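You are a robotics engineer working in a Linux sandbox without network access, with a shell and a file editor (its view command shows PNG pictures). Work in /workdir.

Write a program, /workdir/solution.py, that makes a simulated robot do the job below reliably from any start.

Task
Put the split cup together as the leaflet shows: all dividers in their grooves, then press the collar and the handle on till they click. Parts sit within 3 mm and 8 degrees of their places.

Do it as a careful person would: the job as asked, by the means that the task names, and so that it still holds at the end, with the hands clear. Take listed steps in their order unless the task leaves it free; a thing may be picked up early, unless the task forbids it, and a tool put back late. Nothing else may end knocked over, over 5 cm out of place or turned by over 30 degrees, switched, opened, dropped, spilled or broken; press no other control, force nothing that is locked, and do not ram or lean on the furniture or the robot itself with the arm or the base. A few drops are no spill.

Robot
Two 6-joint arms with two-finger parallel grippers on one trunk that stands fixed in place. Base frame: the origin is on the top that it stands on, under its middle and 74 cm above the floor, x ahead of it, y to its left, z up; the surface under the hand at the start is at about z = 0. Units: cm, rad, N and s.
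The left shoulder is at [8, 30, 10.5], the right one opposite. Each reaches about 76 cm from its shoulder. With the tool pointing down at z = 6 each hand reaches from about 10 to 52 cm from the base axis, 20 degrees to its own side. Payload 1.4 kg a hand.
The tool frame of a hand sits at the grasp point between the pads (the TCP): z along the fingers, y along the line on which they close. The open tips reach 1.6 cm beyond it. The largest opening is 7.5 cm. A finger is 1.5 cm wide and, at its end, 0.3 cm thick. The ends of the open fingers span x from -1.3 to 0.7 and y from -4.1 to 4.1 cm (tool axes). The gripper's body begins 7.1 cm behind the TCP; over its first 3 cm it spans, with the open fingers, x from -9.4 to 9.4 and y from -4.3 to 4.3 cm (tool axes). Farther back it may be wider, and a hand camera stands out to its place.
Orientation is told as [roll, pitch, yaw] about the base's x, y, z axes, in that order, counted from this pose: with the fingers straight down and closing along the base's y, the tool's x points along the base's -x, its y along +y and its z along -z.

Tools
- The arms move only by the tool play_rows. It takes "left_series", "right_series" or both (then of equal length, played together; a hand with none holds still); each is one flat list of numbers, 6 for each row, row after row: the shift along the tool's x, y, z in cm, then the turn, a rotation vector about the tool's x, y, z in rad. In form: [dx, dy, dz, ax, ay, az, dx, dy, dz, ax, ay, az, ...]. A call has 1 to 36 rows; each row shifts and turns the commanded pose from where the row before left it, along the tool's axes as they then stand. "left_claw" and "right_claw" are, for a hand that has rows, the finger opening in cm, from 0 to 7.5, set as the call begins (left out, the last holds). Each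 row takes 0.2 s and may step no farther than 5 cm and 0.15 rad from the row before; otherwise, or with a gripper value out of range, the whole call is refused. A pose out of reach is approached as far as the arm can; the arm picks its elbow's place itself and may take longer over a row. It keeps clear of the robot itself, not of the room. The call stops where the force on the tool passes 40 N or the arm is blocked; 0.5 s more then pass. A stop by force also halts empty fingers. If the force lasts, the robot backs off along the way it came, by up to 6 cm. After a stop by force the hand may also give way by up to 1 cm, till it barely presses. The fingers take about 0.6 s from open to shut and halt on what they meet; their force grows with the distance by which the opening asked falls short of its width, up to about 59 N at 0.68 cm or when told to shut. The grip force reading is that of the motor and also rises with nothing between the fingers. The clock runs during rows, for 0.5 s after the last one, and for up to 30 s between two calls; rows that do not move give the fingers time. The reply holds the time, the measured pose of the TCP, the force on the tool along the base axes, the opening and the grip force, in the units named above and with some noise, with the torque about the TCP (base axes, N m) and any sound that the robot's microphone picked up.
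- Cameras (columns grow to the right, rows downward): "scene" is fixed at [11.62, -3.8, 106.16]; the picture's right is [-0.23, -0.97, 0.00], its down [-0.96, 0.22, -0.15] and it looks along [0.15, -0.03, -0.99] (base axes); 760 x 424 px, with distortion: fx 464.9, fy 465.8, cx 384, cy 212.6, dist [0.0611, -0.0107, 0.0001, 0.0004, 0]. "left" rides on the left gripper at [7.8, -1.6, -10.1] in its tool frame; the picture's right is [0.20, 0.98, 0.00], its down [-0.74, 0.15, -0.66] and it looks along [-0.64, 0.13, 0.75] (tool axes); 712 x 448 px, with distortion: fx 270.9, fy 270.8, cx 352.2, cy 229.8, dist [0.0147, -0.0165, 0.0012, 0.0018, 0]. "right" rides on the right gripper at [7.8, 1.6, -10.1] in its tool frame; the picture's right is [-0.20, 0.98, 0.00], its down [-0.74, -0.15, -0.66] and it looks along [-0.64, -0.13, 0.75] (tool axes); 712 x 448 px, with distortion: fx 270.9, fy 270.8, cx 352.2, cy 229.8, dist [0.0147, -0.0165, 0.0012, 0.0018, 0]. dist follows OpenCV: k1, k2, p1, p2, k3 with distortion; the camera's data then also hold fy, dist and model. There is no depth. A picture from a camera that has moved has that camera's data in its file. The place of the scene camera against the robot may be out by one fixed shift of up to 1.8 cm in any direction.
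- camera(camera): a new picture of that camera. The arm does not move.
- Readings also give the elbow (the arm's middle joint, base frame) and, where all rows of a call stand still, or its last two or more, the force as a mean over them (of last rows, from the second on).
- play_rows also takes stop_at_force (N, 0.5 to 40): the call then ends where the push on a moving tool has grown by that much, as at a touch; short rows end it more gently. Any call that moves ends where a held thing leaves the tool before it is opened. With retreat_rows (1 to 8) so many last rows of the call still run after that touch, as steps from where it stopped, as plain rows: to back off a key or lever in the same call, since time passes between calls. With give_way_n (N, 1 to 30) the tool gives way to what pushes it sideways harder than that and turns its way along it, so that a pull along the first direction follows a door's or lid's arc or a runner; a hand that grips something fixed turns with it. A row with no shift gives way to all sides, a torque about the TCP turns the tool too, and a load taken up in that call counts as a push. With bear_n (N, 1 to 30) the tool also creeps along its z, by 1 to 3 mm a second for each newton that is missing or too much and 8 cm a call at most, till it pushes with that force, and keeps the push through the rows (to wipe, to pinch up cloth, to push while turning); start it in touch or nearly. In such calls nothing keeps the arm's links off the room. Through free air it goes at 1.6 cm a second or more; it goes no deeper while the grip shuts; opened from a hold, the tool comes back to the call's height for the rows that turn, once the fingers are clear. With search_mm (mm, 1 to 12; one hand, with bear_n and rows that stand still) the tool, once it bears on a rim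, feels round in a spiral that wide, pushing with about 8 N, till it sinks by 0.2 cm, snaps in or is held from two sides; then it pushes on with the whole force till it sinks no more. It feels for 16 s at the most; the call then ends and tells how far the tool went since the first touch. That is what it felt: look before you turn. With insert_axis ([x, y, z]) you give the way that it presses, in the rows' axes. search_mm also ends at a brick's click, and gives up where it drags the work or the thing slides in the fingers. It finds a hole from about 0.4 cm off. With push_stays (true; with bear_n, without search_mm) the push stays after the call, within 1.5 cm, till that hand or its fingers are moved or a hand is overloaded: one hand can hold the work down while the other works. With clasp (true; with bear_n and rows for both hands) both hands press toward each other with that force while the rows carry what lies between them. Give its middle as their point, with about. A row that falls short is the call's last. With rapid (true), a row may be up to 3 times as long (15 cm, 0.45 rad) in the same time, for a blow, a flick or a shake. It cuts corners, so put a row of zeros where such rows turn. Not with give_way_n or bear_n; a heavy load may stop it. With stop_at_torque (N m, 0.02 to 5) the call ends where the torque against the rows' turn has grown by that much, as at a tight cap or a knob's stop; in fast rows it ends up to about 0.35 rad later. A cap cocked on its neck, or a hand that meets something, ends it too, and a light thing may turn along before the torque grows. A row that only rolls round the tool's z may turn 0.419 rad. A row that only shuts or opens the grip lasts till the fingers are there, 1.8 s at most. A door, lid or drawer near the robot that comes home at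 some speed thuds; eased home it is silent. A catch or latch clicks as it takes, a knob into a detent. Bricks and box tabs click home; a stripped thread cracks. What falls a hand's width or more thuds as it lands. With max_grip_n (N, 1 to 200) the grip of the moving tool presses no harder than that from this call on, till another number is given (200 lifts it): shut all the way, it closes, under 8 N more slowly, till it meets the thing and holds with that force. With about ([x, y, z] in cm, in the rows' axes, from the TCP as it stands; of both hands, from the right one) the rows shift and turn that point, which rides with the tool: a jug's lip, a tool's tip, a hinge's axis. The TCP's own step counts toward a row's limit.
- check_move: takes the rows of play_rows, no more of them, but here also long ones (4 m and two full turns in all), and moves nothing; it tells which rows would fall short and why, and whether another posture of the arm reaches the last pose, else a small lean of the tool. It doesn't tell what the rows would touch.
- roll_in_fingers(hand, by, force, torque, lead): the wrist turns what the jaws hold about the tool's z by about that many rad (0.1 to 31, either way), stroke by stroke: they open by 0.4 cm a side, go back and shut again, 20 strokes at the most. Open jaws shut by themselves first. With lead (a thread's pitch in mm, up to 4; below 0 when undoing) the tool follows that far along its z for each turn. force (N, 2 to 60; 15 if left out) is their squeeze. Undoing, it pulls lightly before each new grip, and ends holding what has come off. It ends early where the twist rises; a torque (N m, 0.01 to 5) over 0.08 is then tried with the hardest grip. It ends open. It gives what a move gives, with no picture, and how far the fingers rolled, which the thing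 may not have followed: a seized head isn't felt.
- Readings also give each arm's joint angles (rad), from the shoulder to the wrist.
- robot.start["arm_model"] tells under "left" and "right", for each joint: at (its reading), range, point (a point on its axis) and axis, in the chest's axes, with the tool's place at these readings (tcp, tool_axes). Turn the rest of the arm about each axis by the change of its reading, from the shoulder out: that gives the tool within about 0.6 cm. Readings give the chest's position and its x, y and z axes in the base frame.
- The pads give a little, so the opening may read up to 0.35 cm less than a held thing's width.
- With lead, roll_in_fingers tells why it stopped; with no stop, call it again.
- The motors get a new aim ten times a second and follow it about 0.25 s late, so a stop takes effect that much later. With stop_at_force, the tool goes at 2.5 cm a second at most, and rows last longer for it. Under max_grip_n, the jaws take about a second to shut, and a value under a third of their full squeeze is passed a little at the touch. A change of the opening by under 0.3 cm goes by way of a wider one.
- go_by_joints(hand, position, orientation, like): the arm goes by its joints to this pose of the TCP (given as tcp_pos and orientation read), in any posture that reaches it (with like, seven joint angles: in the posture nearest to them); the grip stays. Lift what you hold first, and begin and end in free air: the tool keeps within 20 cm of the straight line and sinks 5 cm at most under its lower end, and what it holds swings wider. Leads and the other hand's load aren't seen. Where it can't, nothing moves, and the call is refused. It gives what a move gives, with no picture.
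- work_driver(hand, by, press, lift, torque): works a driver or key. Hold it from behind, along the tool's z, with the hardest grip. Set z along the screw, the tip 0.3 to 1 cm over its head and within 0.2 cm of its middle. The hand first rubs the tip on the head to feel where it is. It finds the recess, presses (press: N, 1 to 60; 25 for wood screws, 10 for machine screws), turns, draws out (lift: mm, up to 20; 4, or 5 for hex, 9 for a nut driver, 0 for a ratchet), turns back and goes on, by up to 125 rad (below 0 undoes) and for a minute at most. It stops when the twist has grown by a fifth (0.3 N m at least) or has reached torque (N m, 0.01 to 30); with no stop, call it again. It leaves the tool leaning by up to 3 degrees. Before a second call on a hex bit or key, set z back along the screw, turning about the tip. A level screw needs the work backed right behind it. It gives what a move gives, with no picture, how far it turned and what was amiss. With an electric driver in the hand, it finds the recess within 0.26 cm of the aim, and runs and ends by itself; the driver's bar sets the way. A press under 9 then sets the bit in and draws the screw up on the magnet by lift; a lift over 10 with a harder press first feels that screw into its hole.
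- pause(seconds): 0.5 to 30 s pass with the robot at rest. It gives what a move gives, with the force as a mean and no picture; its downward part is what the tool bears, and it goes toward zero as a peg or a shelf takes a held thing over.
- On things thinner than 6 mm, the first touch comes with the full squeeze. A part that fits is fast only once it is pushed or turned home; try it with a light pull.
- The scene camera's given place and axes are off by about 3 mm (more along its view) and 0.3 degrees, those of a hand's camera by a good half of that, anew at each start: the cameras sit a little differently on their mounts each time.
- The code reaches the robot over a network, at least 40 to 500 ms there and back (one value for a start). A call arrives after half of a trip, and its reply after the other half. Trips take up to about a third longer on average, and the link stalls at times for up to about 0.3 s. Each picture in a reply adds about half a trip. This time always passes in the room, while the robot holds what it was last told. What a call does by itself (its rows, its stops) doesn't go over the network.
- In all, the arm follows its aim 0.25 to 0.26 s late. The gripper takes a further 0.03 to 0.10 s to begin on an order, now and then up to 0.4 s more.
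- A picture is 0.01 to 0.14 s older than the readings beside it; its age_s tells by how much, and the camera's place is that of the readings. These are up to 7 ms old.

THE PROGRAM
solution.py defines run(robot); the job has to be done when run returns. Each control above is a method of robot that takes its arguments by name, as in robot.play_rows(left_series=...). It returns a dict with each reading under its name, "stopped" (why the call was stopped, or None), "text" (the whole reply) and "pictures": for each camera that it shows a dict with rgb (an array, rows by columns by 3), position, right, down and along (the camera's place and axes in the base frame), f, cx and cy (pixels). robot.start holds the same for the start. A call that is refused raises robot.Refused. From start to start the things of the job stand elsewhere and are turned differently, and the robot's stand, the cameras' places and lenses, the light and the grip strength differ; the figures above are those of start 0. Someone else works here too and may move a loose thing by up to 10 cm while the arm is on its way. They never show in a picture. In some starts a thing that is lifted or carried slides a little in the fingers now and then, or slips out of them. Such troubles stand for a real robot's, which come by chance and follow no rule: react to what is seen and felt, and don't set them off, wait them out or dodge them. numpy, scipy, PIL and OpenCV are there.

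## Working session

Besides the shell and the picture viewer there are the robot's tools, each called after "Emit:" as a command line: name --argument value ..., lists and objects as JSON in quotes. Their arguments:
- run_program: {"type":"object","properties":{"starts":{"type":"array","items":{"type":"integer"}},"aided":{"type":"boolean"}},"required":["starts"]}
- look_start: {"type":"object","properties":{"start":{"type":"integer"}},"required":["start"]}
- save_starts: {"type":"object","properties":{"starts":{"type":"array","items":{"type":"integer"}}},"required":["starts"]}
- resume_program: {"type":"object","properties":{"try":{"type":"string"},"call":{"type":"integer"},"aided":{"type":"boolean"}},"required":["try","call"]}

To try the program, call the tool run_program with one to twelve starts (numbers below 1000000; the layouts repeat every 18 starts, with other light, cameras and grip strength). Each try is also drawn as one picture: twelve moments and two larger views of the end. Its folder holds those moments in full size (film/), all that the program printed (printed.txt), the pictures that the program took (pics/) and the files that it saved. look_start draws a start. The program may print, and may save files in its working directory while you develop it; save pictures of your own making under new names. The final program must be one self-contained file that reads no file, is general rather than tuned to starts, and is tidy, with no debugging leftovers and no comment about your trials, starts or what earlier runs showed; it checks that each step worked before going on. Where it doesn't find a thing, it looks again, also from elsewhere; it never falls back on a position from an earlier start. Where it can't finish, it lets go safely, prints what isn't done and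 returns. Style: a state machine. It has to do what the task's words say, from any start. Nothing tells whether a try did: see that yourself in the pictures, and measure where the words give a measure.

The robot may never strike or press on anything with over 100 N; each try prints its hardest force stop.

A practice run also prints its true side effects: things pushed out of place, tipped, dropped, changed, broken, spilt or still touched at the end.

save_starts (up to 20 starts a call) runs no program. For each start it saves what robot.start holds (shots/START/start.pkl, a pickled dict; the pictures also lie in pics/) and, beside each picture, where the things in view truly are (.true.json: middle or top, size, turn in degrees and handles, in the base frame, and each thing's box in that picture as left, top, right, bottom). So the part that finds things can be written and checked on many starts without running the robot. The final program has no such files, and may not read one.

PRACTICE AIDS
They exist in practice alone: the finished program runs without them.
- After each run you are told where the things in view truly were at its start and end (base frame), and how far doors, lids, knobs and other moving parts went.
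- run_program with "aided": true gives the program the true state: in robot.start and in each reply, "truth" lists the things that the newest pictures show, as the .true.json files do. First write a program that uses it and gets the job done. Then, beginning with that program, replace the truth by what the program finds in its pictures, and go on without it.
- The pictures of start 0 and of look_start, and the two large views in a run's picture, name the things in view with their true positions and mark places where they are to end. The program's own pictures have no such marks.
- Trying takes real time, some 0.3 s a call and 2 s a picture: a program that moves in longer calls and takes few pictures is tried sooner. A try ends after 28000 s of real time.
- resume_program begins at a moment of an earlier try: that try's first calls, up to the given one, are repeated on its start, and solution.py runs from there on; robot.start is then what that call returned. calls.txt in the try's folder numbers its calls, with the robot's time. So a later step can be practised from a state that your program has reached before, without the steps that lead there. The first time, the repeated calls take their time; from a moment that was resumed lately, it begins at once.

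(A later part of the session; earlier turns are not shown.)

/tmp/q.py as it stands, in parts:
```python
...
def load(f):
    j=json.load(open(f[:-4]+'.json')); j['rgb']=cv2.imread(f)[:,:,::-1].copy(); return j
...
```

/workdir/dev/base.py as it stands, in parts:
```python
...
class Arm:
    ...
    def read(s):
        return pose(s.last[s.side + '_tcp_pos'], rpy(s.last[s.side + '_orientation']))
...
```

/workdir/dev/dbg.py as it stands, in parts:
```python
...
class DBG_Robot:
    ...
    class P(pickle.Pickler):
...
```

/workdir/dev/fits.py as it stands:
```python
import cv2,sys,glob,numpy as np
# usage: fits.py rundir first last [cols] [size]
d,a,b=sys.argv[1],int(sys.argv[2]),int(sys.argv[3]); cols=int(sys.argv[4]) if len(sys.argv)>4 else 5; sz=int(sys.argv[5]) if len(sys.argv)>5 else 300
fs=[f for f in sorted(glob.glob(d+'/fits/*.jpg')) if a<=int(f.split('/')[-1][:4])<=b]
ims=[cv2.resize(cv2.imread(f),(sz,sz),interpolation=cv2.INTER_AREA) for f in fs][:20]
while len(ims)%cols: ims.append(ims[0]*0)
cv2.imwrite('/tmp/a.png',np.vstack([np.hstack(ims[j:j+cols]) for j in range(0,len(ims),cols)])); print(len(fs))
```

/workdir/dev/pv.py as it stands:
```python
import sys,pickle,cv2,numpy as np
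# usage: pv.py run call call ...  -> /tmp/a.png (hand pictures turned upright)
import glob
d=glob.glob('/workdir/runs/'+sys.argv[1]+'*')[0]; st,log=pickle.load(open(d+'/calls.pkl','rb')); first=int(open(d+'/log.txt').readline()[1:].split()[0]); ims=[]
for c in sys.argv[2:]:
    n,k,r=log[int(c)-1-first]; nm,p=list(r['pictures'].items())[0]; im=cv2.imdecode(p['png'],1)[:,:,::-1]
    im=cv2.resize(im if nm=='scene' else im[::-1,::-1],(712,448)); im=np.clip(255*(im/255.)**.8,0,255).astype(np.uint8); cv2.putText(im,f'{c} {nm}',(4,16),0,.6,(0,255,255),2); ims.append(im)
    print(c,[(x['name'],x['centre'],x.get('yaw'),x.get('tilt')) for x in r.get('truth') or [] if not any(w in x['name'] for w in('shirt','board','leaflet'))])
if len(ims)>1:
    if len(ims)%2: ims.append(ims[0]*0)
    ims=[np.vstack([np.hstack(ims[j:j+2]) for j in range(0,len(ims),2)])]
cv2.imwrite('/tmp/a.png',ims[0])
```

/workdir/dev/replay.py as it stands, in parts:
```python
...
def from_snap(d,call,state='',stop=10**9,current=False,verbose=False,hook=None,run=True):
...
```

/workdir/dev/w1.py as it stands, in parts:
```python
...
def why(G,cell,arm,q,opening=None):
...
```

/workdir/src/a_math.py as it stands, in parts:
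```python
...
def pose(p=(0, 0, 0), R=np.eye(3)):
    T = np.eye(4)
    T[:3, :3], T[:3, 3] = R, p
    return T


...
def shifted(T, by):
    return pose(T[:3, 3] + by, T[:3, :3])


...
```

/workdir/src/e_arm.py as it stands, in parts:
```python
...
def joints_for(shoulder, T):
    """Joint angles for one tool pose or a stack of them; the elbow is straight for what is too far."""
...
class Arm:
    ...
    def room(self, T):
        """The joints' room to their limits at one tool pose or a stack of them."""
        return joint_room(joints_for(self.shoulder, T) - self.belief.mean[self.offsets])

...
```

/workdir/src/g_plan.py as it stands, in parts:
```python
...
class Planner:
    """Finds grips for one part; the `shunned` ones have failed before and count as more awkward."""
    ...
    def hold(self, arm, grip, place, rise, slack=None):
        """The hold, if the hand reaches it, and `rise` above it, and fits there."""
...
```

```bash
cd /workdir/dev; grep -n TROUBLE ../runs/012_start4[23457]/log.txt | sed 's/.*runs.//' | cut -c1-110 | uniq | head -30; python3 - <<'EOF'
import re
L=open('/workdir/runs/012_start42/log.txt').read().splitlines()
for l in L:
    if 'PLAN' in l or 'TROUBLE' in l or '!!' in l: print(re.sub(' +',' ',l)[:210])
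EOF
```

```text
012_start42/log.txt:360:[248 557s] TROUBLE the collar is no longer where it was
012_start42/log.txt:502:[367 924s] TROUBLE the right hand was stopped
012_start42/log.txt:535:[390 994s] TROUBLE the right arm found no free way
012_start42/log.txt:541:[393 1001s] TROUBLE the right arm found no free way
012_start42/log.txt:547:[396 1008s] TROUBLE the right arm found no free way
012_start42/log.txt:553:[399 1014s] TROUBLE the right arm found no free way
012_start42/log.txt:559:[402 1022s] TROUBLE the right arm found no free way
012_start42/log.txt:565:[405 1029s] TROUBLE the right arm found no free way
012_start42/log.txt:571:[408 1036s] TROUBLE the right arm found no free way
012_start43/log.txt:373:[276 676s] TROUBLE the left hand was stopped
012_start44/log.txt:434:[320 684s] TROUBLE no grip takes the handle to its seat
012_start45/log.txt:107:[74 262s] TROUBLE no grip takes the second tall divider to its seat
012_start45/log.txt:127:[95 361s] TROUBLE the second tall divider is no longer where it was
012_start45/log.txt:146:[117 460s] TROUBLE the second tall divider is no longer where it was
012_start45/log.txt:190:[178 723s] TROUBLE the second tall divider is no longer where it was
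012_start45/log.txt:262:[284 1205s] TROUBLE the second tall divider is not to be seen
012_start45/log.txt:285:[306 1312s] TROUBLE the second tall divider is no longer where it was
012_start45/log.txt:304:[328 1397s] TROUBLE the second tall divider is no longer where it was
012_start45/log.txt:344:[378 1603s] TROUBLE no grip takes the second tall divider to its seat
012_start47/log.txt:428:[280 614s] TROUBLE the handle is no longer where it was
012_start47/log.txt:671:[445 996s] TROUBLE the handle does not go in
[29 147s] PLAN right w0.28 at[ 0.3 0. 10.7] z[-0. 0.5 -0.9] x[ 0. -0.9 -0.5] room0.28 c0.2 | seat right w0.28 at[ 0.3 0. 10.7] z[-0. 0.5 -0.9] x[ 0. -0.9 -0.5] room0.31 c0.3 | meet None | spot None
[91 254s] PLAN left w0.28 at[-0.3 0. 10.7] z[ 0. -0.6 -0.8] x[-0. 0.8 -0.6] room0.31 c0.2 | seat left w0.28 at[-0.3 0. 10.7] z[ 0. -0.6 -0.8] x[-0. 0.8 -0.6] room0.20 c0.8 | meet None | spot None
[134 334s] PLAN left w0.28 at[-0.4 0. 8.9] z[ 0. -0.6 -0.8] x[-0. 0.8 -0.6] room0.30 c0.3 | seat left w0.28 at[-0.4 0. 8.9] z[ 0. -0.6 -0.8] x[-0. 0.8 -0.6] room0.21 c1.2 | meet None | spot None
[195 433s] PLAN right w0.28 at[0.3 0. 8.9] z[-0. 0.5 -0.9] x[ 0. -0.9 -0.5] room0.19 c0.2 | seat right w0.28 at[0.3 0. 8.9] z[-0. 0.5 -0.9] x[ 0. -0.9 -0.5] room0.35 c0.9 | meet None | spot None
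[243 518s] PLAN right w0.87 at[ 0.1 -4.4 2.1] z[ 0.2 0.1 -1. ] x[-0.9 -0.5 -0.2] room0.25 c0.3 | seat None | meet None | spot [ 30. -34. 2.]
[248 557s] TROUBLE the collar is no longer where it was
[262 632s] PLAN right w0.87 at[0.2 4.4 2. ] z[ 0. 0. -1.] x[-0.9 -0.4 -0. ] room0.26 c0.8 | seat right w0.87 at[0.2 4.4 2. ] z[-0. 0. -1.] x[-0. 1. 0.] room0.07 c1.4 | meet None | spot None
[322 778s] !! right None ['heard: snap']
[327 783s] PLAN right w5.5 at[ 4.3 1.1 -1.7] z[-0.1 0.2 -1. ] x[-0.4 0.9 0.3] room0.22 c0.9 | seat None | meet None | spot [40. 6. 3.]
[350 871s] PLAN left w4.96 at[2. 1.2 0.4] z[ 0.1 0.1 -1. ] x[-0.9 -0.4 -0.2] room0.17 c1.1 | seat right w1.6 at[2.1 0. 1.6] z[-0. 0.3 -0.9] x[ 0. -0.9 -0.3] room0.35 c0.5 | meet [22. 5. 14.] | spot None
[367 924s] !! right stopped in row 4 (right hand): the force on the tool passed its limit at 40 N (the readings are from after the stop) (hand on the other arm); the commanded pose is now the measured one ['rig
[367 924s] TROUBLE the right hand was stopped
[369 927s] !! right None ['right hand out of reach, approached as far as the arm can: row 1 (row 1: joint 4 at its end (1 is at the shoulder); short by 2.1 cm and 0.087 rad)', 'stops so far: 1, the hardest at 4
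[371 932s] !! left None ['stops so far: 1, the hardest at 40 N']
[373 940s] !! left None ['stops so far: 1, the hardest at 40 N']
[374 942s] !! left None ['stops so far: 1, the hardest at 40 N']
[375 943s] !! left None ['stops so far: 1, the hardest at 40 N']
[376 944s] !! left None ['stops so far: 1, the hardest at 40 N']
[377 946s] !! left None ['stops so far: 1, the hardest at 40 N']
[378 948s] !! left None ['stops so far: 1, the hardest at 40 N']
[379 949s] !! left None ['stops so far: 1, the hardest at 40 N']
[380 954s] !! left None ['stops so far: 1, the hardest at 40 N']
[381 957s] !! right None ['right hand out of reach, approached as far as the arm can: row 1 (row 1: joint 4 at its end (1 is at the shoulder); short by 2.7 cm and 0.122 rad)', 'stops so far: 1, the hardest at 4
[382 958s] !! right None ['right hand out of reach, approached as far as the arm can: row 1 (row 1: joint 4 at its end (1 is at the shoulder); short by 1.2 cm and 0.122 rad)', 'stops so far: 1, the hardest at 4
[383 960s] !! right None ['right hand out of reach, approached as far as the arm can: row 1 (row 1: joint 4 at its end (1 is at the shoulder); short by 2.8 cm and 0.122 rad)', 'stops so far: 1, the hardest at 4
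[384 961s] !! right None ['right hand out of reach, approached as far as the arm can: row 1 (row 1: joint 4 at its end (1 is at the shoulder); short by 2.5 cm and 0.122 rad)', 'stops so far: 1, the hardest at 4
[385 968s] !! left None ['stops so far: 1, the hardest at 40 N']
[387 978s] !! left None ['stops so far: 1, the hardest at 40 N']
[388 978s] PLAN right w1.6 at[2.1 0. 1.5] z[ 0.6 -0.2 -0.8] x[-0.7 0.3 -0.7] room0.28 c0.8 | seat right w1.6 at[2.1 0. 1.5] z[ 0. -0.2 -1. ] x[-0. 1. -0.2] room0.15 c0.7 | meet None | spot None
[389 992s] !! left None ['stops so far: 1, the hardest at 40 N']
[390 994s] !! right None ['right hand out of reach, approached as far as the arm can: row 1 (row 1: joint 4 at its end (1 is at the shoulder); short by 1.1 cm and 0.122 rad)', 'stops so far: 1, the hardest at 4
[390 994s] TROUBLE the right arm found no free way
[392 994s] PLAN right w1.6 at[2.1 0. 1.5] z[ 0.6 -0.2 -0.8] x[-0.7 0.3 -0.7] room0.28 c0.8 | seat right w1.6 at[2.1 0. 1.5] z[ 0. -0.2 -1. ] x[-0. 1. -0.2] room0.15 c0.7 | meet None | spot None
[393 1001s] !! right None ['right hand out of reach, approached as far as the arm can: row 1 (row 1: joint 4 at its end (1 is at the shoulder); short by 1.1 cm and 0.122 rad)', 'stops so far: 1, the hardest at 
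[393 1001s] TROUBLE the right arm found no free way
[395 1001s] PLAN right w1.6 at[2.1 0. 1.5] z[ 0.6 -0.2 -0.8] x[-0.7 0.3 -0.7] room0.28 c0.8 | seat right w1.6 at[2.1 0. 1.5] z[ 0. -0.2 -1. ] x[-0. 1. -0.2] room0.15 c0.7 | meet None | spot None
[396 1008s] !! right None ['right hand out of reach, approached as far as the arm can: row 1 (row 1: joint 4 at its end (1 is at the shoulder); short by 1.1 cm and 0.122 rad)', 'stops so far: 1, the hardest at 
[396 1008s] TROUBLE the right arm found no free way
[398 1008s] PLAN right w1.6 at[2.1 0. 1.5] z[ 0.6 -0.2 -0.8] x[-0.7 0.3 -0.7] room0.28 c0.8 | seat right w1.6 at[2.1 0. 1.5] z[ 0. -0.2 -1. ] x[-0. 1. -0.2] room0.15 c0.7 | meet None | spot None
[399 1014s] !! right None ['right hand out of reach, approached as far as the arm can: row 1 (row 1: joint 4 at its end (1 is at the shoulder); short by 1.0 cm and 0.122 rad)', 'stops so far: 1, the hardest at 
[399 1014s] TROUBLE the right arm found no free way
[401 1014s] PLAN right w1.6 at[2.1 0. 1.5] z[ 0.6 -0.2 -0.8] x[-0.7 0.3 -0.7] room0.28 c0.8 | seat right w1.6 at[2.1 0. 1.5] z[ 0. -0.2 -1. ] x[-0. 1. -0.2] room0.15 c0.7 | meet None | spot None
[402 1022s] !! right None ['right hand out of reach, approached as far as the arm can: row 1 (row 1: joint 4 at its end (1 is at the shoulder); short by 1.1 cm and 0.122 rad)', 'stops so far: 1, the hardest at 
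[402 1022s] TROUBLE the right arm found no free way
[404 1022s] PLAN right w1.6 at[2.1 0. 1.5] z[ 0.6 -0.2 -0.8] x[-0.7 0.3 -0.7] room0.28 c0.8 | seat right w1.6 at[2.1 0. 1.5] z[ 0. -0.2 -1. ] x[-0. 1. -0.2] room0.15 c0.7 | meet None | spot None
[405 1029s] !! right None ['right hand out of reach, approached as far as the arm can: row 1 (row 1: joint 4 at its end (1 is at the shoulder); short by 1.1 cm and 0.122 rad)', 'stops so far: 1, the hardest at 
[405 1029s] TROUBLE the right arm found no free way
[407 1029s] PLAN right w1.6 at[2.1 0. 1.5] z[ 0.6 -0.2 -0.8] x[-0.7 0.3 -0.7] room0.28 c0.8 | seat right w1.6 at[2.1 0. 1.5] z[ 0. -0.2 -1. ] x[-0. 1. -0.2] room0.15 c0.7 | meet None | spot None
[408 1036s] !! right None ['right hand out of reach, approached as far as the arm can: row 1 (row 1: joint 4 at its end (1 is at the shoulder); short by 1.1 cm and 0.122 rad)', 'stops so far: 1, the hardest at 
[408 1036s] TROUBLE the right arm found no free way
[409 1038s] !! right None ['right hand out of reach, approached as far as the arm can: row 1 (row 1: joint 4 at its end (1 is at the shoulder); short by 2.5 cm and 0.122 rad)', 'stops so far: 1, the hardest at 
```

```bash
cd /workdir/dev; W=230 ./lg 012_start42 350 369 all; python3 - <<'EOF'
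import pickle
s,log=pickle.load(open('/workdir/runs/012_start42/calls.pkl','rb'))
for i in range(359,372):
    n,k,r=log[i]
    if n=='play_rows':
        side='left' if 'left_series' in k else 'right'
        print(i+1,side,len(k[side+'_series'])//6,r[side+'_tcp_pos'],r[side+'_joint angles'],r[side+'_wrist_force'],r[side+'_opening'])
    else: print(i+1,n,k)
EOF
python3 pv.py 012_start42 362 364 366 368
```

```text
[350] r:handle merit .68 n 136 mis 1 [.16 -.43 -.13] [-4.8 -1. -2.4] 
[350] STATE make_plan handle
[350] PLAN left w4.96 at[2. 1.2 .4] z[.1 .1 -1.] x[-.9 -.4 -.2] room0.17 c1.1 | seat right w1.6 at[2.1 . 1.6] z[-. .3 -.9] x[. -.9 -.3] room0.35 c0.5 | meet [22. 5. 14.] | spot None
[350] STATE pick handle
[353] l:handle merit .72 n 122 mis 4 [-.11 -.36 -.14] [3.9 1.3 2.] 
[357] l:handle merit .67 n 112 mis 1 [. .01 -.06] [.5 . .1] 
[360] grasped [-.02 -. -.01 -. . .] left lag [.01 .05 -.01] F [.62, -.15, -.09] open 4.87 grip 49.8
[361] lifted left lag [.04 -.04 .37] F [-1.6, 2.0, -1.4] open 4.87 grip 49.7
[362] l:handle merit .61 n 85 mis 1 [-.04 .12 .01] [-.9 .4 .3] 
[362] STATE hand_over handle
[364] l:cup merit .49 n 397 mis 0 [-.08 -.16 -.14] [-.4 .1 .1] 
[364] l:handle merit .51 n 77 mis 6 [-.01 -1.4 .17] [-29. -.1 -.1] 
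[366] r:handle merit .49 n 71 mis 21 [1.05 2.58 -.09] [2. 4.6 1.] 
[367] !! right stopped in row 4 (right hand): the force on the tool passed its limit at 40 N (the readings are from after the stop) (hand on the other arm); the commanded pose is now the measured one ['right hand out of reach, app
[367] TROUBLE the right hand was stopped
[367] STATE recover handle
[368] l:cup merit .19 n 30 mis 1 [-.06 .19 .] [.1 . .2] REJ
[369] !! right None ['right hand out of reach, approached as far as the arm can: row 1 (row 1: joint 4 at its end (1 is at the shoulder); short by 2.1 cm and .087 rad)', 'stops so far: 1, the hardest at 40 N']
360 left 4 [40.75, 2.98, 3.65] [0.649, 0.663, 0.0, 1.272, 1.089, 1.768, 1.061] [0.9, -0.2, 1.0] 4.87
361 left 5 [40.71, 3.02, 5.78] [0.649, 0.661, 0.0, 1.19, 1.18, 1.768, 1.061] [-1.6, 2.0, -1.4] 4.87
362 camera {'camera': 'left'}
363 left 13 [24.27, 4.42, 15.27] [0.449, 0.033, 0.0, 2.021, 1.063, 0.752, 1.531] [1.2, 0.4, 0.1] 4.83
364 camera {'camera': 'left'}
365 right 27 [27.4, 3.33, 22.53] [0.974, 0.387, 0.0, 0.944, 1.607, 1.253, -1.642] [-12.0, -19.5, 4.8] 3.19
366 camera {'camera': 'right'}
367 right 6 [28.14, 2.7, 21.21] [0.948, 0.396, 0.0, 0.983, 1.593, 1.248, -1.625] [2.7, 0.8, 1.5] 3.07
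368 camera {'camera': 'left'}
369 right 4 [28.38, 3.06, 21.35] [0.949, 0.396, 0.0, 0.983, 1.576, 1.248, -1.63] [-0.7, -3.5, -2.7] 3.06
370 camera {'camera': 'right'}
371 left 4 [26.74, 6.89, 13.47] [0.346, 0.054, 0.0, 2.042, 1.066, 0.803, 1.581] [1.2, 0.5, -1.1] 4.83
372 camera {'camera': 'left'}
362 [('tall divider', [30.3, -13.0, 7.6], -90.0, 0), ('tall divider', [28.6, -13.0, 7.6], -90.0, 0), ('short divider', [27.0, -13.0, 6.7], -90.0, 0), ('short divider', [32.0, -13.0, 6.7], -90.0, 0), ('spout collar', [29.5, -11.6, 8.7], -90.0, 0), ('cup handle', [42.5, 4.0, 4.7], -64.0, 90), ('split cup', [29.5, -14.0, 5.3], -90.0, 0)]
364 [('tall divider', [30.3, -13.0, 7.6], -90.0, 0), ('tall divider', [28.6, -13.0, 7.6], -90.0, 0), ('short divider', [27.0, -13.0, 6.7], -90.0, 0), ('short divider', [32.0, -13.0, 6.7], -90.0, 0), ('spout collar', [29.5, -11.6, 8.7], -90.0, 0), ('cup handle', [23.3, 2.6, 11.5], -29.0, 1), ('split cup', [29.5, -14.0, 5.3], -90.0, 0)]
366 [('tall divider', [30.3, -13.0, 7.6], -90.0, 0), ('tall divider', [28.6, -13.0, 7.6], -90.0, 0), ('short divider', [27.0, -13.0, 6.7], -90.0, 0), ('short divider', [32.0, -13.0, 6.7], -90.0, 0), ('spout collar', [29.5, -11.6, 8.7], -90.0, 0), ('cup handle', [25.4, 4.7, 10.2], -23.0, 3), ('split cup', [29.5, -14.0, 5.3], -90.0, 0)]
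368 [('tall divider', [30.3, -13.0, 7.6], -90.0, 0), ('tall divider', [28.6, -13.0, 7.6], -90.0, 0), ('short divider', [27.0, -13.0, 6.7], -90.0, 0), ('short divider', [32.0, -13.0, 6.7], -90.0, 0), ('spout collar', [29.5, -11.6, 8.7], -90.0, 0), ('cup handle', [26.0, 5.3, 9.6], -21.0, 5), ('split cup', [29.5, -14.0, 5.3], -90.0, 0)]
```

View /tmp/a.png

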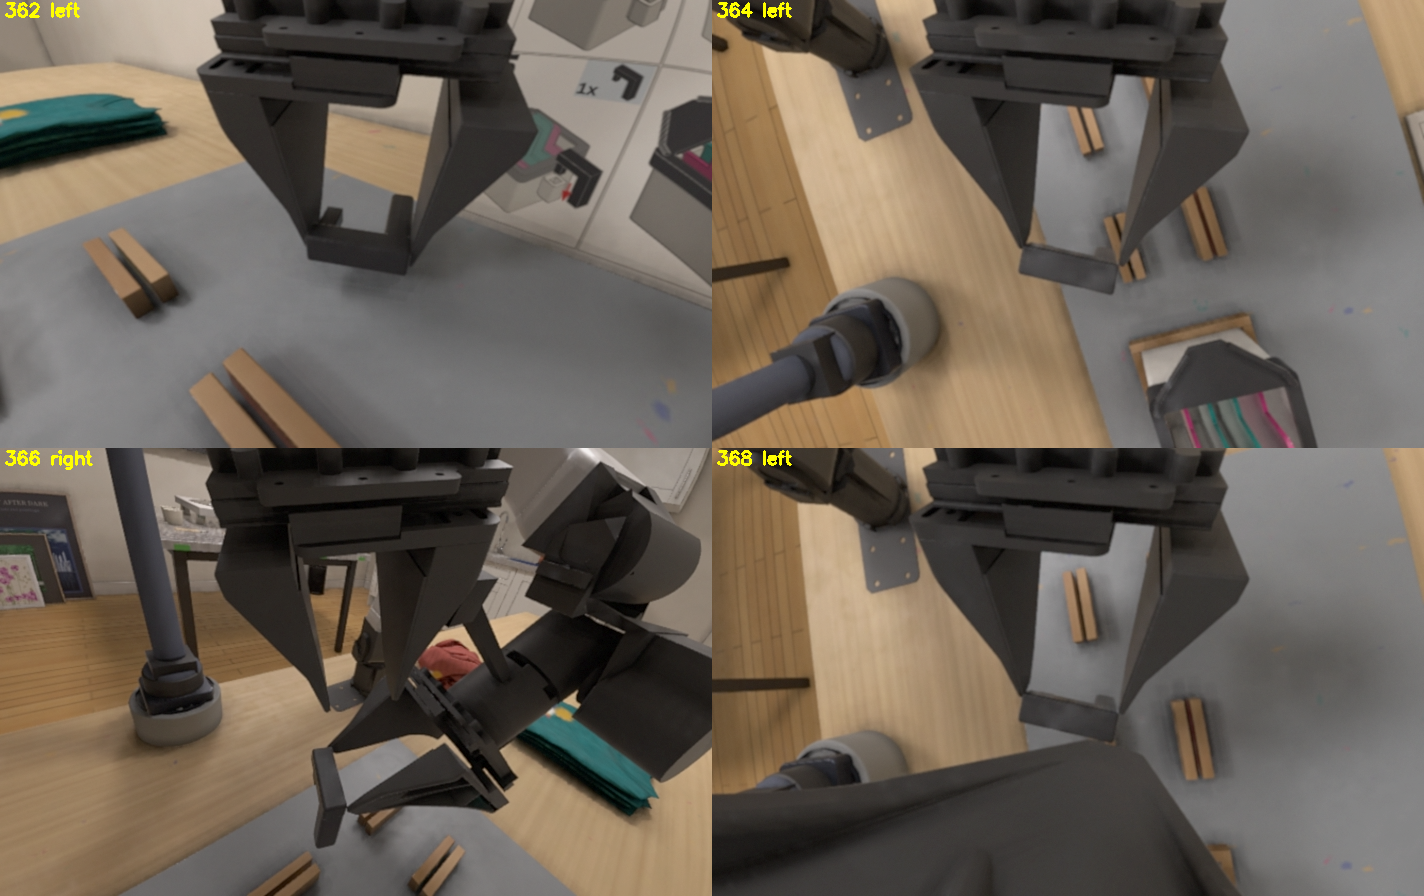

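```bash
cd /workdir/dev; python3 - <<'EOF'
import pickle,numpy as np
s,log=pickle.load(open('/workdir/runs/012_start42/calls.pkl','rb'))
for i in [364,366,368]+list(range(379,394)):
    n,k,r=log[i]
    if n=='play_rows':
        side='left' if 'left_series' in k else 'right'
        print(i+1,side,len(k[side+'_series'])//6,r[side+'_tcp_pos'],r[side+'_joint angles'],r[side+'_wrist_force'],np.round(k[side+'_series'][:6],2))
print(log[389][2]['text'][-600:])
print(log[366][2]['text'][-800:])
print([(j['range']) for j in s['arm_model']['right']['joints']] if 'joints' in s['arm_model']['right'] else s['arm_model']['right'])
EOF
```

```text
365 right 27 [27.4, 3.33, 22.53] [0.974, 0.387, 0.0, 0.944, 1.607, 1.253, -1.642] [-12.0, -19.5, 4.8] [-0.1   1.4   0.19 -0.05  0.01 -0.12]
367 right 6 [28.14, 2.7, 21.21] [0.948, 0.396, 0.0, 0.983, 1.593, 1.248, -1.625] [2.7, 0.8, 1.5] [ 0.2  -1.45  0.57  0.03 -0.01 -0.02]
369 right 4 [28.38, 3.06, 21.35] [0.949, 0.396, 0.0, 0.983, 1.576, 1.248, -1.63] [-0.7, -3.5, -2.7] [ 0.07 -1.92 -0.91  0.07  0.   -0.03]
380 left 17 [32.93, 34.66, 29.06] [-0.188, -0.271, 0.0, 1.468, 1.26, 1.536, -0.023] [1.3, -1.2, -0.5] [-0.51  0.29 -2.76  0.06 -0.04  0.11]
381 right 10 [28.43, 3.49, 21.52] [0.953, 0.396, 0.0, 0.977, 1.564, 1.248, -1.634] [-1.8, -1.0, -2.5] [ 2.61 -0.24  0.51  0.03  0.02  0.11]
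382 right 24 [28.43, 3.49, 21.53] [0.953, 0.396, 0.0, 0.977, 1.564, 1.248, -1.634] [0.4, -1.4, -1.0] [1.11 0.25 0.16 0.01 0.02 0.12]
383 right 8 [28.43, 3.5, 21.53] [0.953, 0.396, 0.0, 0.977, 1.564, 1.246, -1.634] [-0.6, -1.4, -1.2] [ 2.59 -0.31  0.96 -0.01  0.06  0.11]
384 right 23 [28.42, 3.51, 21.54] [0.953, 0.396, 0.0, 0.977, 1.564, 1.246, -1.634] [-0.6, -2.0, -1.6] [ 2.03  0.66 -1.31  0.03  0.03  0.12]
385 left 17 [42.56, -0.57, 10.46] [0.548, 0.592, 0.0, 1.199, 1.03, 1.372, 1.056] [3.4, -2.1, 1.8] [-2.13 -1.15  1.69  0.   -0.04 -0.05]
387 left 6 [44.28, 0.06, 9.92] [0.45, 0.754, 0.0, 1.016, 1.082, 1.035, 0.496] [-0.4, 0.2, -0.5] [-0.25 -0.02  0.13  0.03  0.05  0.09]
389 left 17 [33.75, 34.88, 28.28] [-0.195, -0.23, 0.0, 1.461, 1.257, 1.524, -0.037] [-2.9, 1.2, -2.1] [-0.68  0.68 -2.04  0.04 -0.01 -0.1 ]
390 right 27 [28.38, 3.64, 21.6] [0.955, 0.398, 0.0, 0.974, 1.562, 1.246, -1.635] [-0.6, -0.1, -0.4] [1.01 0.39 0.13 0.01 0.04 0.12]
393 right 27 [28.37, 3.68, 21.61] [0.956, 0.398, 0.0, 0.974, 1.562, 1.246, -1.635] [0.1, -0.7, -0.7] [1.01 0.4  0.13 0.01 0.04 0.12]
ientation: [-0.239, -0.303, 2.662]
right_wrist_force: [-0.6, -0.1, -0.4]
right_ft_torque: [-0.12, 0.0, -0.07]
right_opening: 3.41
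right_grip_force: 0.2
right_joint angles: [0.955, 0.398, 0.0, 0.974, 1.562, 1.246, -1.635]
right_elbow: [12.97, -19.84, 34.88]
right hand out of reach, approached as far as the arm can: row 1 (row 1: joint 4 at its end (1 is at the shoulder); short by 1.1 cm and 0.122 rad)
right joints allow a turn about the tool's z of: [0.0, 0.0]
chest position: [-0.01, 0.0, 10.49]
chest axes: [[1.0, 0.0, 0.0], [0.0, 1.0, 0.0], [0.0, 0.0, 1.0]]
stops so far: 1, the hardest at 40 N
2.7, 21.21]
right_orientation: [-0.194, -0.307, 2.63]
right_wrist_force: [2.7, 0.8, 1.5]
right_ft_torque: [-0.09, 0.09, -0.01]
right_opening: 3.07
right_grip_force: 0.0
right_joint angles: [0.948, 0.396, 0.0, 0.983, 1.593, 1.248, -1.625]
right_elbow: [13.08, -19.95, 35.08]
right hand out of reach, approached as far as the arm can: row 3 (row 3: the arm would meet the other arm; short by 0.7 cm and 0.017 rad)
right joints allow a turn about the tool's z of: [0.0, 0.0]
chest position: [-0.01, 0.0, 10.49]
chest axes: [[1.0, 0.0001, 0.0], [-0.0001, 1.0, 0.0], [0.0, 0.0, 1.0]]
stops so far: 1, the hardest at 40 N
stopped in row 4 (right hand): the force on the tool passed its limit at 40 N (the readings are from after the stop) (hand on the other arm); the commanded pose is now the measured one
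{'at': [0.00681, 0.46461, 0.0, 1.28282, 1.43326, 1.56608, 0.00681], 'range': [[-2.58309, 3.01942], [-1.53589, 2.05949], [0.0, 0.0], [0.03491, 3.05433], [-1.53589, 1.53589], [0.03491, 3.10669], [-2.05949, 2.05949]], 'point': [[6.0, -30.0, -4.09], [8.0, -29.98, 0.0], [8.0, -29.98, 0.0], [19.83, -29.9, 23.6], [45.0, -29.73, 25.21], [48.66, -29.71, 17.66], [44.58, -29.72, 14.29]], 'axis': [[0.0, 0.0, 1.0], [-0.0068, 1.0, 0.0], [0.0, 0.0, 0.0], [-0.0068, 1.0, 0.0], [-0.0068, 1.0, 0.0], [-0.9992, -0.0068, 0.039], [-0.039, 0.0045, -0.9992]], 'slides': [False, False, False, False, False, False, False], 'tcp': [39.67, -29.66, 1.37], 'tool_axes': [[-0.9992, 0.0001, 0.039], [0.0003, 1.0, 0.0045], [-0.039, 0.0045, -0.9992]]}
```

```bash
cd /workdir/dev; W=200 ./lg 012_start43 246 284 all | grep -v 'stops so far: 1, the hardest at 44 N.\]$' | cut -c1-190 | tail -42; grep '^\[276 ' ../runs/012_start43/log.txt | cut -c1-500 | head -1
```

```text
[247] l:cup merit .59 n 166 mis 0 [-.01 -.07 -.16] [-.1 .2 -.1] 
[247] l:handle merit .43 n 95 mis 1 [-.34 .04 -.] [.4 -3. -3.4] 
[249] l:cup merit .59 n 207 mis 0 [-.06 .08 -.06] [-. .1 .1] 
[249] l:handle merit .42 n 89 mis 0 [-.05 .02 -.02] [.3 -.2 -1.3] 
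[252] grasped [.02 . -.04 -. -. -.] left lag [-.09 .21 -.31] F [.61, .17, .53] open 1.52 grip 56.8
[255] l:cup merit .64 n 339 mis 1 [.12 -.11 .14] [. -.1 -.2] 
[255] l:handle merit .46 n 88 mis 4 [.1 -.17 .05] [-1.3 -.1 -.1] 
[256] STATE bring handle
[258] !! right None ['right hand out of reach, approached as far as the arm can: row 7 (row 7: joint 4 at its end (1 is at the shoulder); short by 1.9 cm and .052 rad)']
[259] helper [16.16 -16.17 17.58] [.88 .14 -.46] 27.528836520087026
[260] l:cup merit .54 n 299 mis 0 [.05 -.07 .08] [-.1 -.1 .1] 
[260] l:handle merit .41 n 36 mis 0 [.01 -.01 .01] [. .1 .] REJ
[261] r:cup merit .65 n 522 mis 2 [-.22 .13 .08] [-.1 .3 -.5] 
[261] r:handle merit .57 n 120 mis 4 [.59 .01 -.09] [. 3.1 -.2] 
[261] arrived h=3.80 [.3 -.05 -.72] [-.1 3.9 -.] sd [.05 .04 .07] [.7 .7 .7] inhand [-.54 -.1 .43 1.14 2.9 -.38]
[264] l:cup merit .49 n 353 mis 0 [-.02 .01 .03] [-. -. .1] 
[264] l:handle merit .44 n 20 mis 1 [-.33 .02 -.08] [-. -.1 -.1] 
[265] r:cup merit .67 n 506 mis 0 [-. .01 .] [-. -. -.1] 
[265] r:handle merit .55 n 127 mis 3 [.31 .03 -.13] [-.1 -.6 -.1] 
[265] lined h=3.10 [-.07 .01 -.41] [-.5 -.6 -.4] sd [.04 .04 .04] [.7 .6 .7] inhand [-.39 -.06 .55 1.38 2.24 -.32]
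[265] STATE align handle
[267] l:cup merit .49 n 352 mis 6 [.1 -.14 -.01] [. -. -.2] 
[267] l:handle merit .68 n 21 mis 0 [-.18 .01 .07] [. .3 .] 
[268] r:cup merit .66 n 508 mis 0 [-. .01 .] [-. -. -.] 
[268] r:handle merit .57 n 128 mis 1 [.19 .02 -.08] [-. -.3 -.] 
[268] lined h=2.55 [-.14 .2 .12] [-.1 -.3 .1] sd [.04 .03 .03] [.7 .5 .6] inhand [-.39 -.04 .57 1.38 2.3 -.29]
[273] l:cup merit .54 n 316 mis 0 [-.03 .07 -.01] [. -. .1] 
[273] l:handle merit .43 n 35 mis 8 [-.77 -.01 2.54] [-.1 36.8 -.] 
[274] r:cup merit .66 n 489 mis 0 [. . .01] [-. -. -.] 
[274] r:handle merit .19 n 75 mis 1 [-.16 -.01 -.08] [-.3 4. .1] REJ
[274] lined h=2.55 [-2.16 -.14 2.99] [-.4 36.5 .2] sd [.23 .04 .11] [.7 5.5 .5] inhand [-.85 -.06 -.56 1.5 39.08 -.33]
[276] !! left stopped in row 4 (left hand): the force on the tool passed its limit at 44 N (the readings are from after the stop); the commanded pose is now the measured one ['stops so far: 
[276] TROUBLE the left hand was stopped
[276] STATE recover handle
[277] l:cup merit .51 n 180 mis 3 [.07 -.26 .09] [-.2 .1 .2] 
[278] r:cup merit .58 n 512 mis 6 [.06 .05 .01] [. -. -.] 
[280] l:cup merit .51 n 178 mis 1 [-.01 .02 -.] [. . .1] 
[280] l:handle merit .38 n 27 mis 3 [.21 .02 .25] [.3 -11.3 -.] REJ
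[280] STATE put_aside handle
[283] set down [-.04 .1 -.47 . -. .01] left lag [.04 -.09 .] F [.1, .9, .8] open 1.48 grip 57.1
[276 676s] !! left stopped in row 4 (left hand): the force on the tool passed its limit at 44 N (the readings are from after the stop); the commanded pose is now the measured one ['stops so far: 1, the hardest at 44 N', 'stopped in row 4 (left hand): the force on the tool passed its limit at 44 N (the readings are from after the stop); the commanded pose is now the measured one']
```

```bash
cd /workdir/dev; python3 fits.py ../runs/012_start43 255 280 5 300;  python3 pv.py 012_start43 255 260 267 273 274 280 2>&1 | sed 's/.*\(.cup handle[^)]*)\).*/\1/'; cp /tmp/a.png /tmp/b.png; python3 fits.py ../runs/012_start43 255 280 5 300
```

```text
22
'cup handle', [27.3, 8.8, 13.4], -123.0, 63)
'cup handle', [29.7, -15.8, 8.1], -90.0, 4)
'cup handle', [29.9, -15.3, 8.1], -89.0, 1)
'cup handle', [29.6, -15.6, 8.0], -90.0, 1)
'cup handle', [29.6, -15.5, 8.0], -90.0, 1)
'cup handle', [29.3, -17.0, 12.3], -83.0, 36)
22
```

View /tmp/a.png

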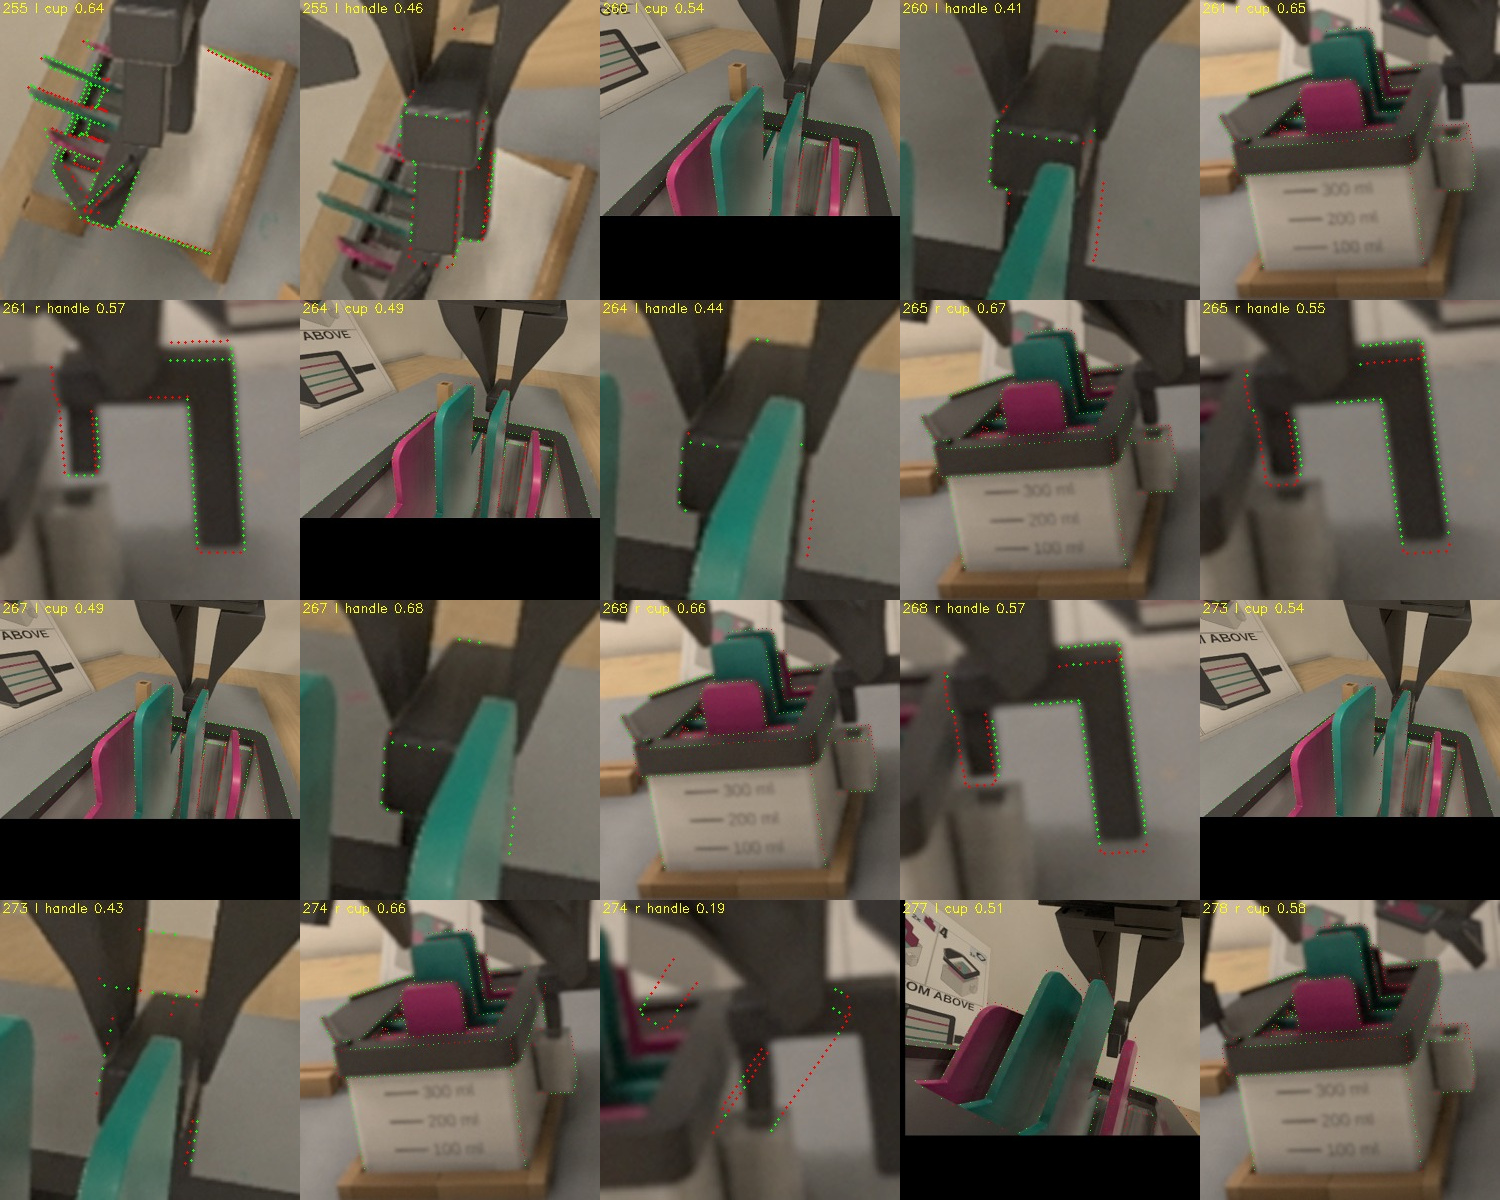

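```bash
cd /workdir/dev; W=200 ./lg 012_start45 72 117 all | grep -v ':cup merit' | cut -c1-180 | head -40; python3 fits.py ../runs/012_start45 72 96 6 250
```

```text
[72] STATE check first tall
[73] l:first tall merit .75 n 39 mis 0 [-.01 .04 -.03] [-.1 . .1] 
[74] r:first tall merit .66 n 66 mis 1 [-.01 -.01 -.04] [-. -.1 -.3] 
[74] checked h=0.00 [.04 .05 .] [.2 -.4 -.2] sd [.11 .07 .04] [.5 .7 .6] inhand 
[74] [([30.3, 2.0, 7.6], -90.0, 0), ([33.5, 28.0, 7.2], -90.0, 0), ([26.5, 28.0, 6.3], -90.0, 0), ([33.5, 16.0, 6.3], -90.0, 0), ([35.5, 2.0, 3.4], -90.0, 0)]
[74] STATE choose first tall
[74] STATE make_plan second tall
[74] no plan
[74] TROUBLE no grip takes the second tall to its seat
[74] STATE recover second tall
[76] STATE find second tall
[79] search left:second tall .31 (([33.59, 32.06, 1.94]), 1, ([., 1., .]))
[81] search left:second tall .27 (([38.8 , 26.2 , 1.94]), 75, ([., 1., .]))
[83] search scene:second tall .44 (([25.22, 33.59, 1.94]), 90, ([., 1., .]))
[85] search left:second tall .50 (([25.79, 33.16, 1.94]), 89, ([., 1., .]))
[87] search left:second tall .37 (([23.94, 32.04, 1.94]), -1, ([., 1., .]))
[89] search left:second tall .44 (([24.35, 31.91, 1.94]), -1, ([., 1., .]))
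[92] search right:second tall .46 (([25.86, 33.58, 1.94]), 89, ([., 1., .]))
[92] r:second tall merit .46 n 99 mis 0 [.02 .03 -.] [.1 .1 .] 
[92] [('collar', ([24.51, -23.04, 2.64])), ('handle', ([23.92, 10.49, 2.57]))]
[92] STATE make_plan second tall
[92] PLAN left w6.4 at[3. 1.5 3.2] z[-. . -1.] x[-. -1. -.] room0.41 c0.5 | seat right w0.28 at[.3 . 10.7] z[. .5 -.9] x[-. -.9 -.5] room0.27 c0.6 | meet [30. 7. 15.] | spot None
[92] STATE pick second tall
[95] l:second tall merit .41 n 127 mis 1 [-.3 -.01 .15] [-.1 .6 .1] REJ
[95] TROUBLE the second tall is no longer where it was
[95] STATE recover second tall
[97] STATE find second tall
[99] search left:second tall .47 (([25.82, 33.1 , 1.94]), 89, ([., 1., .]))
[101] search left:second tall .37 (([24.02, 31.98, 1.94]), -1, ([., 1., .]))
[103] search left:second tall .38 (([24.31, 31.95, 1.94]), -1, ([., 1., .]))
[105] search scene:second tall .45 (([25.2 , 33.53, 1.94]), 90, ([., 1., .]))
[107] search left:second tall .49 (([25.8 , 33.16, 1.94]), 89, ([., 1., .]))
[109] search left:second tall .37 (([23.94, 32.02, 1.94]), -1, ([., 1., .]))
[111] search left:second tall .43 (([25.87, 33.35, 1.94]), 89, ([., 1., .]))
[114] search right:second tall .48 (([25.8 , 33.72, 1.94]), 89, ([., 1., .]))
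[114] r:second tall merit .48 n 98 mis 0 [-.01 -.01 .] [.1 -. -.] 
[114] [('collar', ([24.49, -23.05, 2.64])), ('handle', ([23.91, 10.48, 2.57]))]
[114] STATE make_plan second tall
[114] PLAN left w6.4 at[3. 1.5 3.2] z[-. -. -1.] x[-. -1. .] room0.41 c0.5 | seat right w0.28 at[.3 . 10.7] z[. .5 -.9] x[-. -.9 -.5] room0.27 c0.6 | meet [30. 7. 15.] | spot None
[114] STATE pick second tall
17
```

View /tmp/a.png

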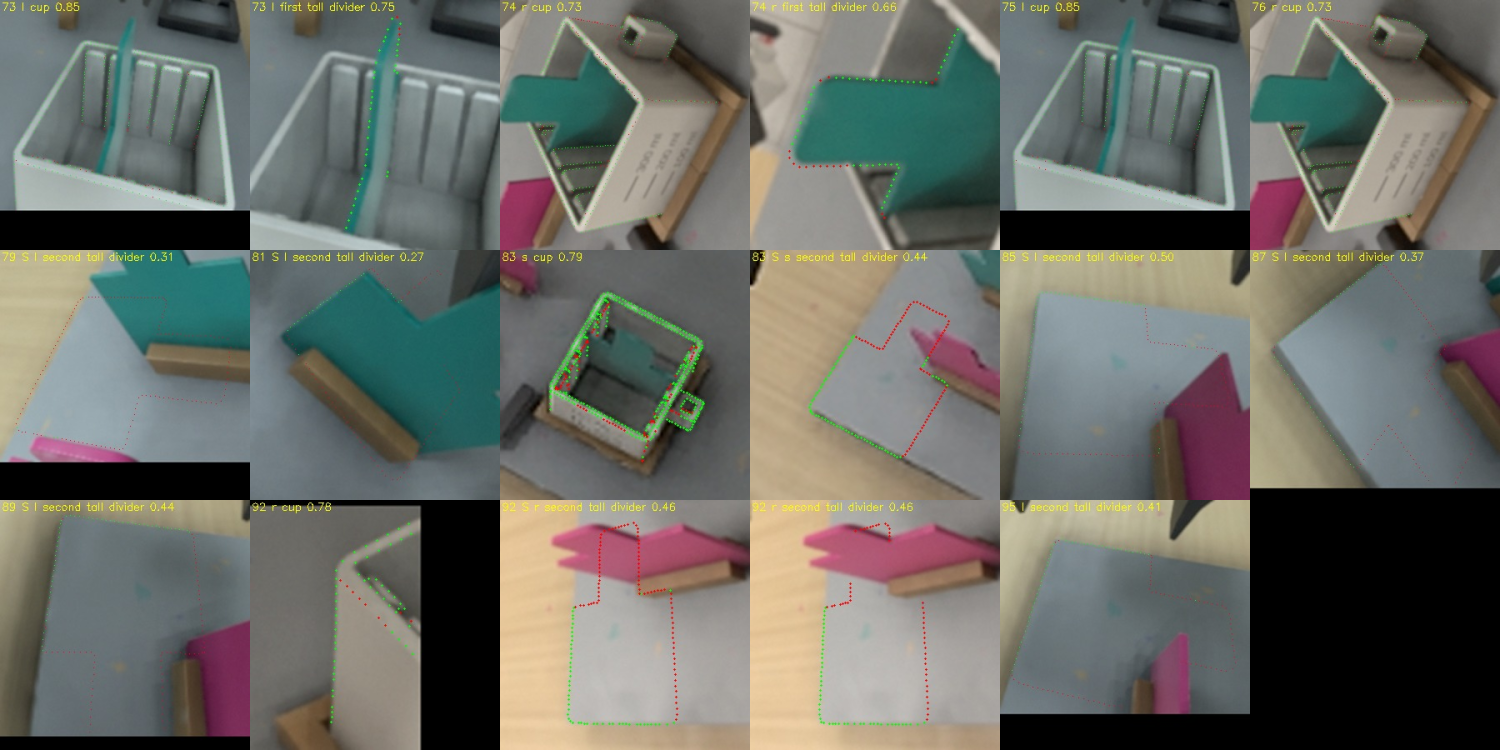

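```bash
cd /workdir/dev; for r in 012_start46 012_start48; do grep PLAN ../runs/$r/log.txt | sed -n 2p | sed 's/  */ /g' | cut -c1-230; done; cat > p1.py <<'EOF'
from w1 import *
G,job=from_snap('/workdir/runs/012_start45',74,'make_plan',current=True,run=False); globals().update({k:v for k,v in G.items() if k[0]!='_'})
cell,part=job.cell,job.part; P=Planner(cell,part)
print([cell.belief.mean[a.offsets] for a in cell.arms])
for arm in cell.arms[:1]:
  for g in part.kind.seating:
    row=[]
    for place,rise,op in [(part.pose,2.5,g.opening)]+[(s,7.75,.78) for s in P.seats]:
        T=place@g.tool; q=joints_for(arm.shoulder,T); room=arm.room(np.array([T,shifted(T,rise*Z)])).min()
        P.hold(arm,g,place,rise)
        row.append(f"room {room:.2f} q{q.round(2)} {why(G,cell,arm,q,op)[0] if room>0 else ''}" if room>0 else '-')
    print(arm.name,(part.pose@g.tool)[:3,2].round(2),*row,sep=' | ')
EOF
python3 p1.py | sed 's/np.float64//g; s/  */ /g' | cut -c1-260
```

```text
[72 226s] PLAN left w0.28 at[-0.3 0. 10.7] z[-0. -0.5 -0.9] x[ 0. 0.9 -0.5] room0.20 c0.4 | seat left w0.28 at[-0.3 0. 10.7] z[-0. -0.5 -0.9] x[ 0. 0.9 -0.5] room0.29 c0.5 | meet None | spot None
[67 216s] PLAN left w0.28 at[-0.2 0. 10.7] z[ 0. -0.4 -0.9] x[-0. 0.9 -0.4] room0.19 c0.5 | seat left w0.28 at[-0.2 0. 10.7] z[ 0. -0.4 -0.9] x[-0. 0.9 -0.4] room0.27 c0.6 | meet None | spot None
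[array([-0.03, -0.01, -0. , -0.03, 0.04, 0.05]), array([-0.01, 0.01, 0. , 0.01, -0.03, 0. ])]
left | [-0.01 -0.34 -0.94] | room 0.06 q[-0.02 0.04 0.19 -0.23 -0.35 -1.57] ((1.16), 'finger', 'TALL') | room 0.06 q[-0.86 0.23 -0.03 -0.46 -0.23 -0.7 ] ((0.52), 'finger', 'TALL') | -
left | [-0.01 -0.42 -0.91] | room 0.04 q[ 0.04 0.05 0.19 -0.21 -0.44 -1.63] ((1.16), 'finger', 'TALL') | room 0.16 q[-0.83 0.17 0.05 -0.55 -0.3 -0.71] ((0.47), 'finger', 'TALL') | -
left | [-0.01 -0.5 -0.87] | room 0.02 q[ 0.09 0.07 0.19 -0.19 -0.52 -1.7 ] ((1.16), 'finger', 'TALL') | room 0.21 q[-0.79 0.11 0.14 -0.64 -0.36 -0.72] ((0.45), 'finger', 'TALL') | -
left | [-0.02 -0.57 -0.82] | - | room 0.23 q[-0.76 0.06 0.22 -0.72 -0.44 -0.72] ((0.45), 'finger', 'TALL') | -
left | [-0.02 -0.64 -0.77] | - | room 0.25 q[-0.73 0.01 0.31 -0.82 -0.51 -0.73] ((0.44), 'finger', 'TALL') | -
left | [-0.02 -0.71 -0.71] | - | room 0.27 q[-0.69 -0.04 0.39 -0.91 -0.59 -0.72] ((0.44), 'finger', 'TALL') | -
left | [ 0. 0.34 -0.94] | room 0.02 q[-0.13 0.06 0.17 -0.19 0.35 1.69] ((1.16), 'finger', 'TALL') | - | room 0.06 q[-0.86 0.23 -0.03 -0.46 -0.23 -0.7 ] ((0.52), 'finger', 'TALL')
left | [ 0.01 0.42 -0.91] | - | - | room 0.16 q[-0.83 0.17 0.05 -0.55 -0.3 -0.71] ((0.47), 'finger', 'TALL')
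left | [ 0.01 0.5 -0.87] | - | - | room 0.21 q[-0.79 0.11 0.14 -0.64 -0.36 -0.72] ((0.44), 'finger', 'TALL')
left | [ 0.01 0.57 -0.82] | - | - | room 0.23 q[-0.76 0.06 0.22 -0.72 -0.44 -0.72] ((0.45), 'finger', 'TALL')
left | [ 0.01 0.64 -0.77] | - | - | room 0.25 q[-0.73 0.01 0.31 -0.82 -0.51 -0.73] ((0.44), 'finger', 'TALL')
left | [ 0.01 0.71 -0.71] | - | - | room 0.27 q[-0.69 -0.04 0.39 -0.91 -0.59 -0.72] ((0.44), 'finger', 'TALL')
```

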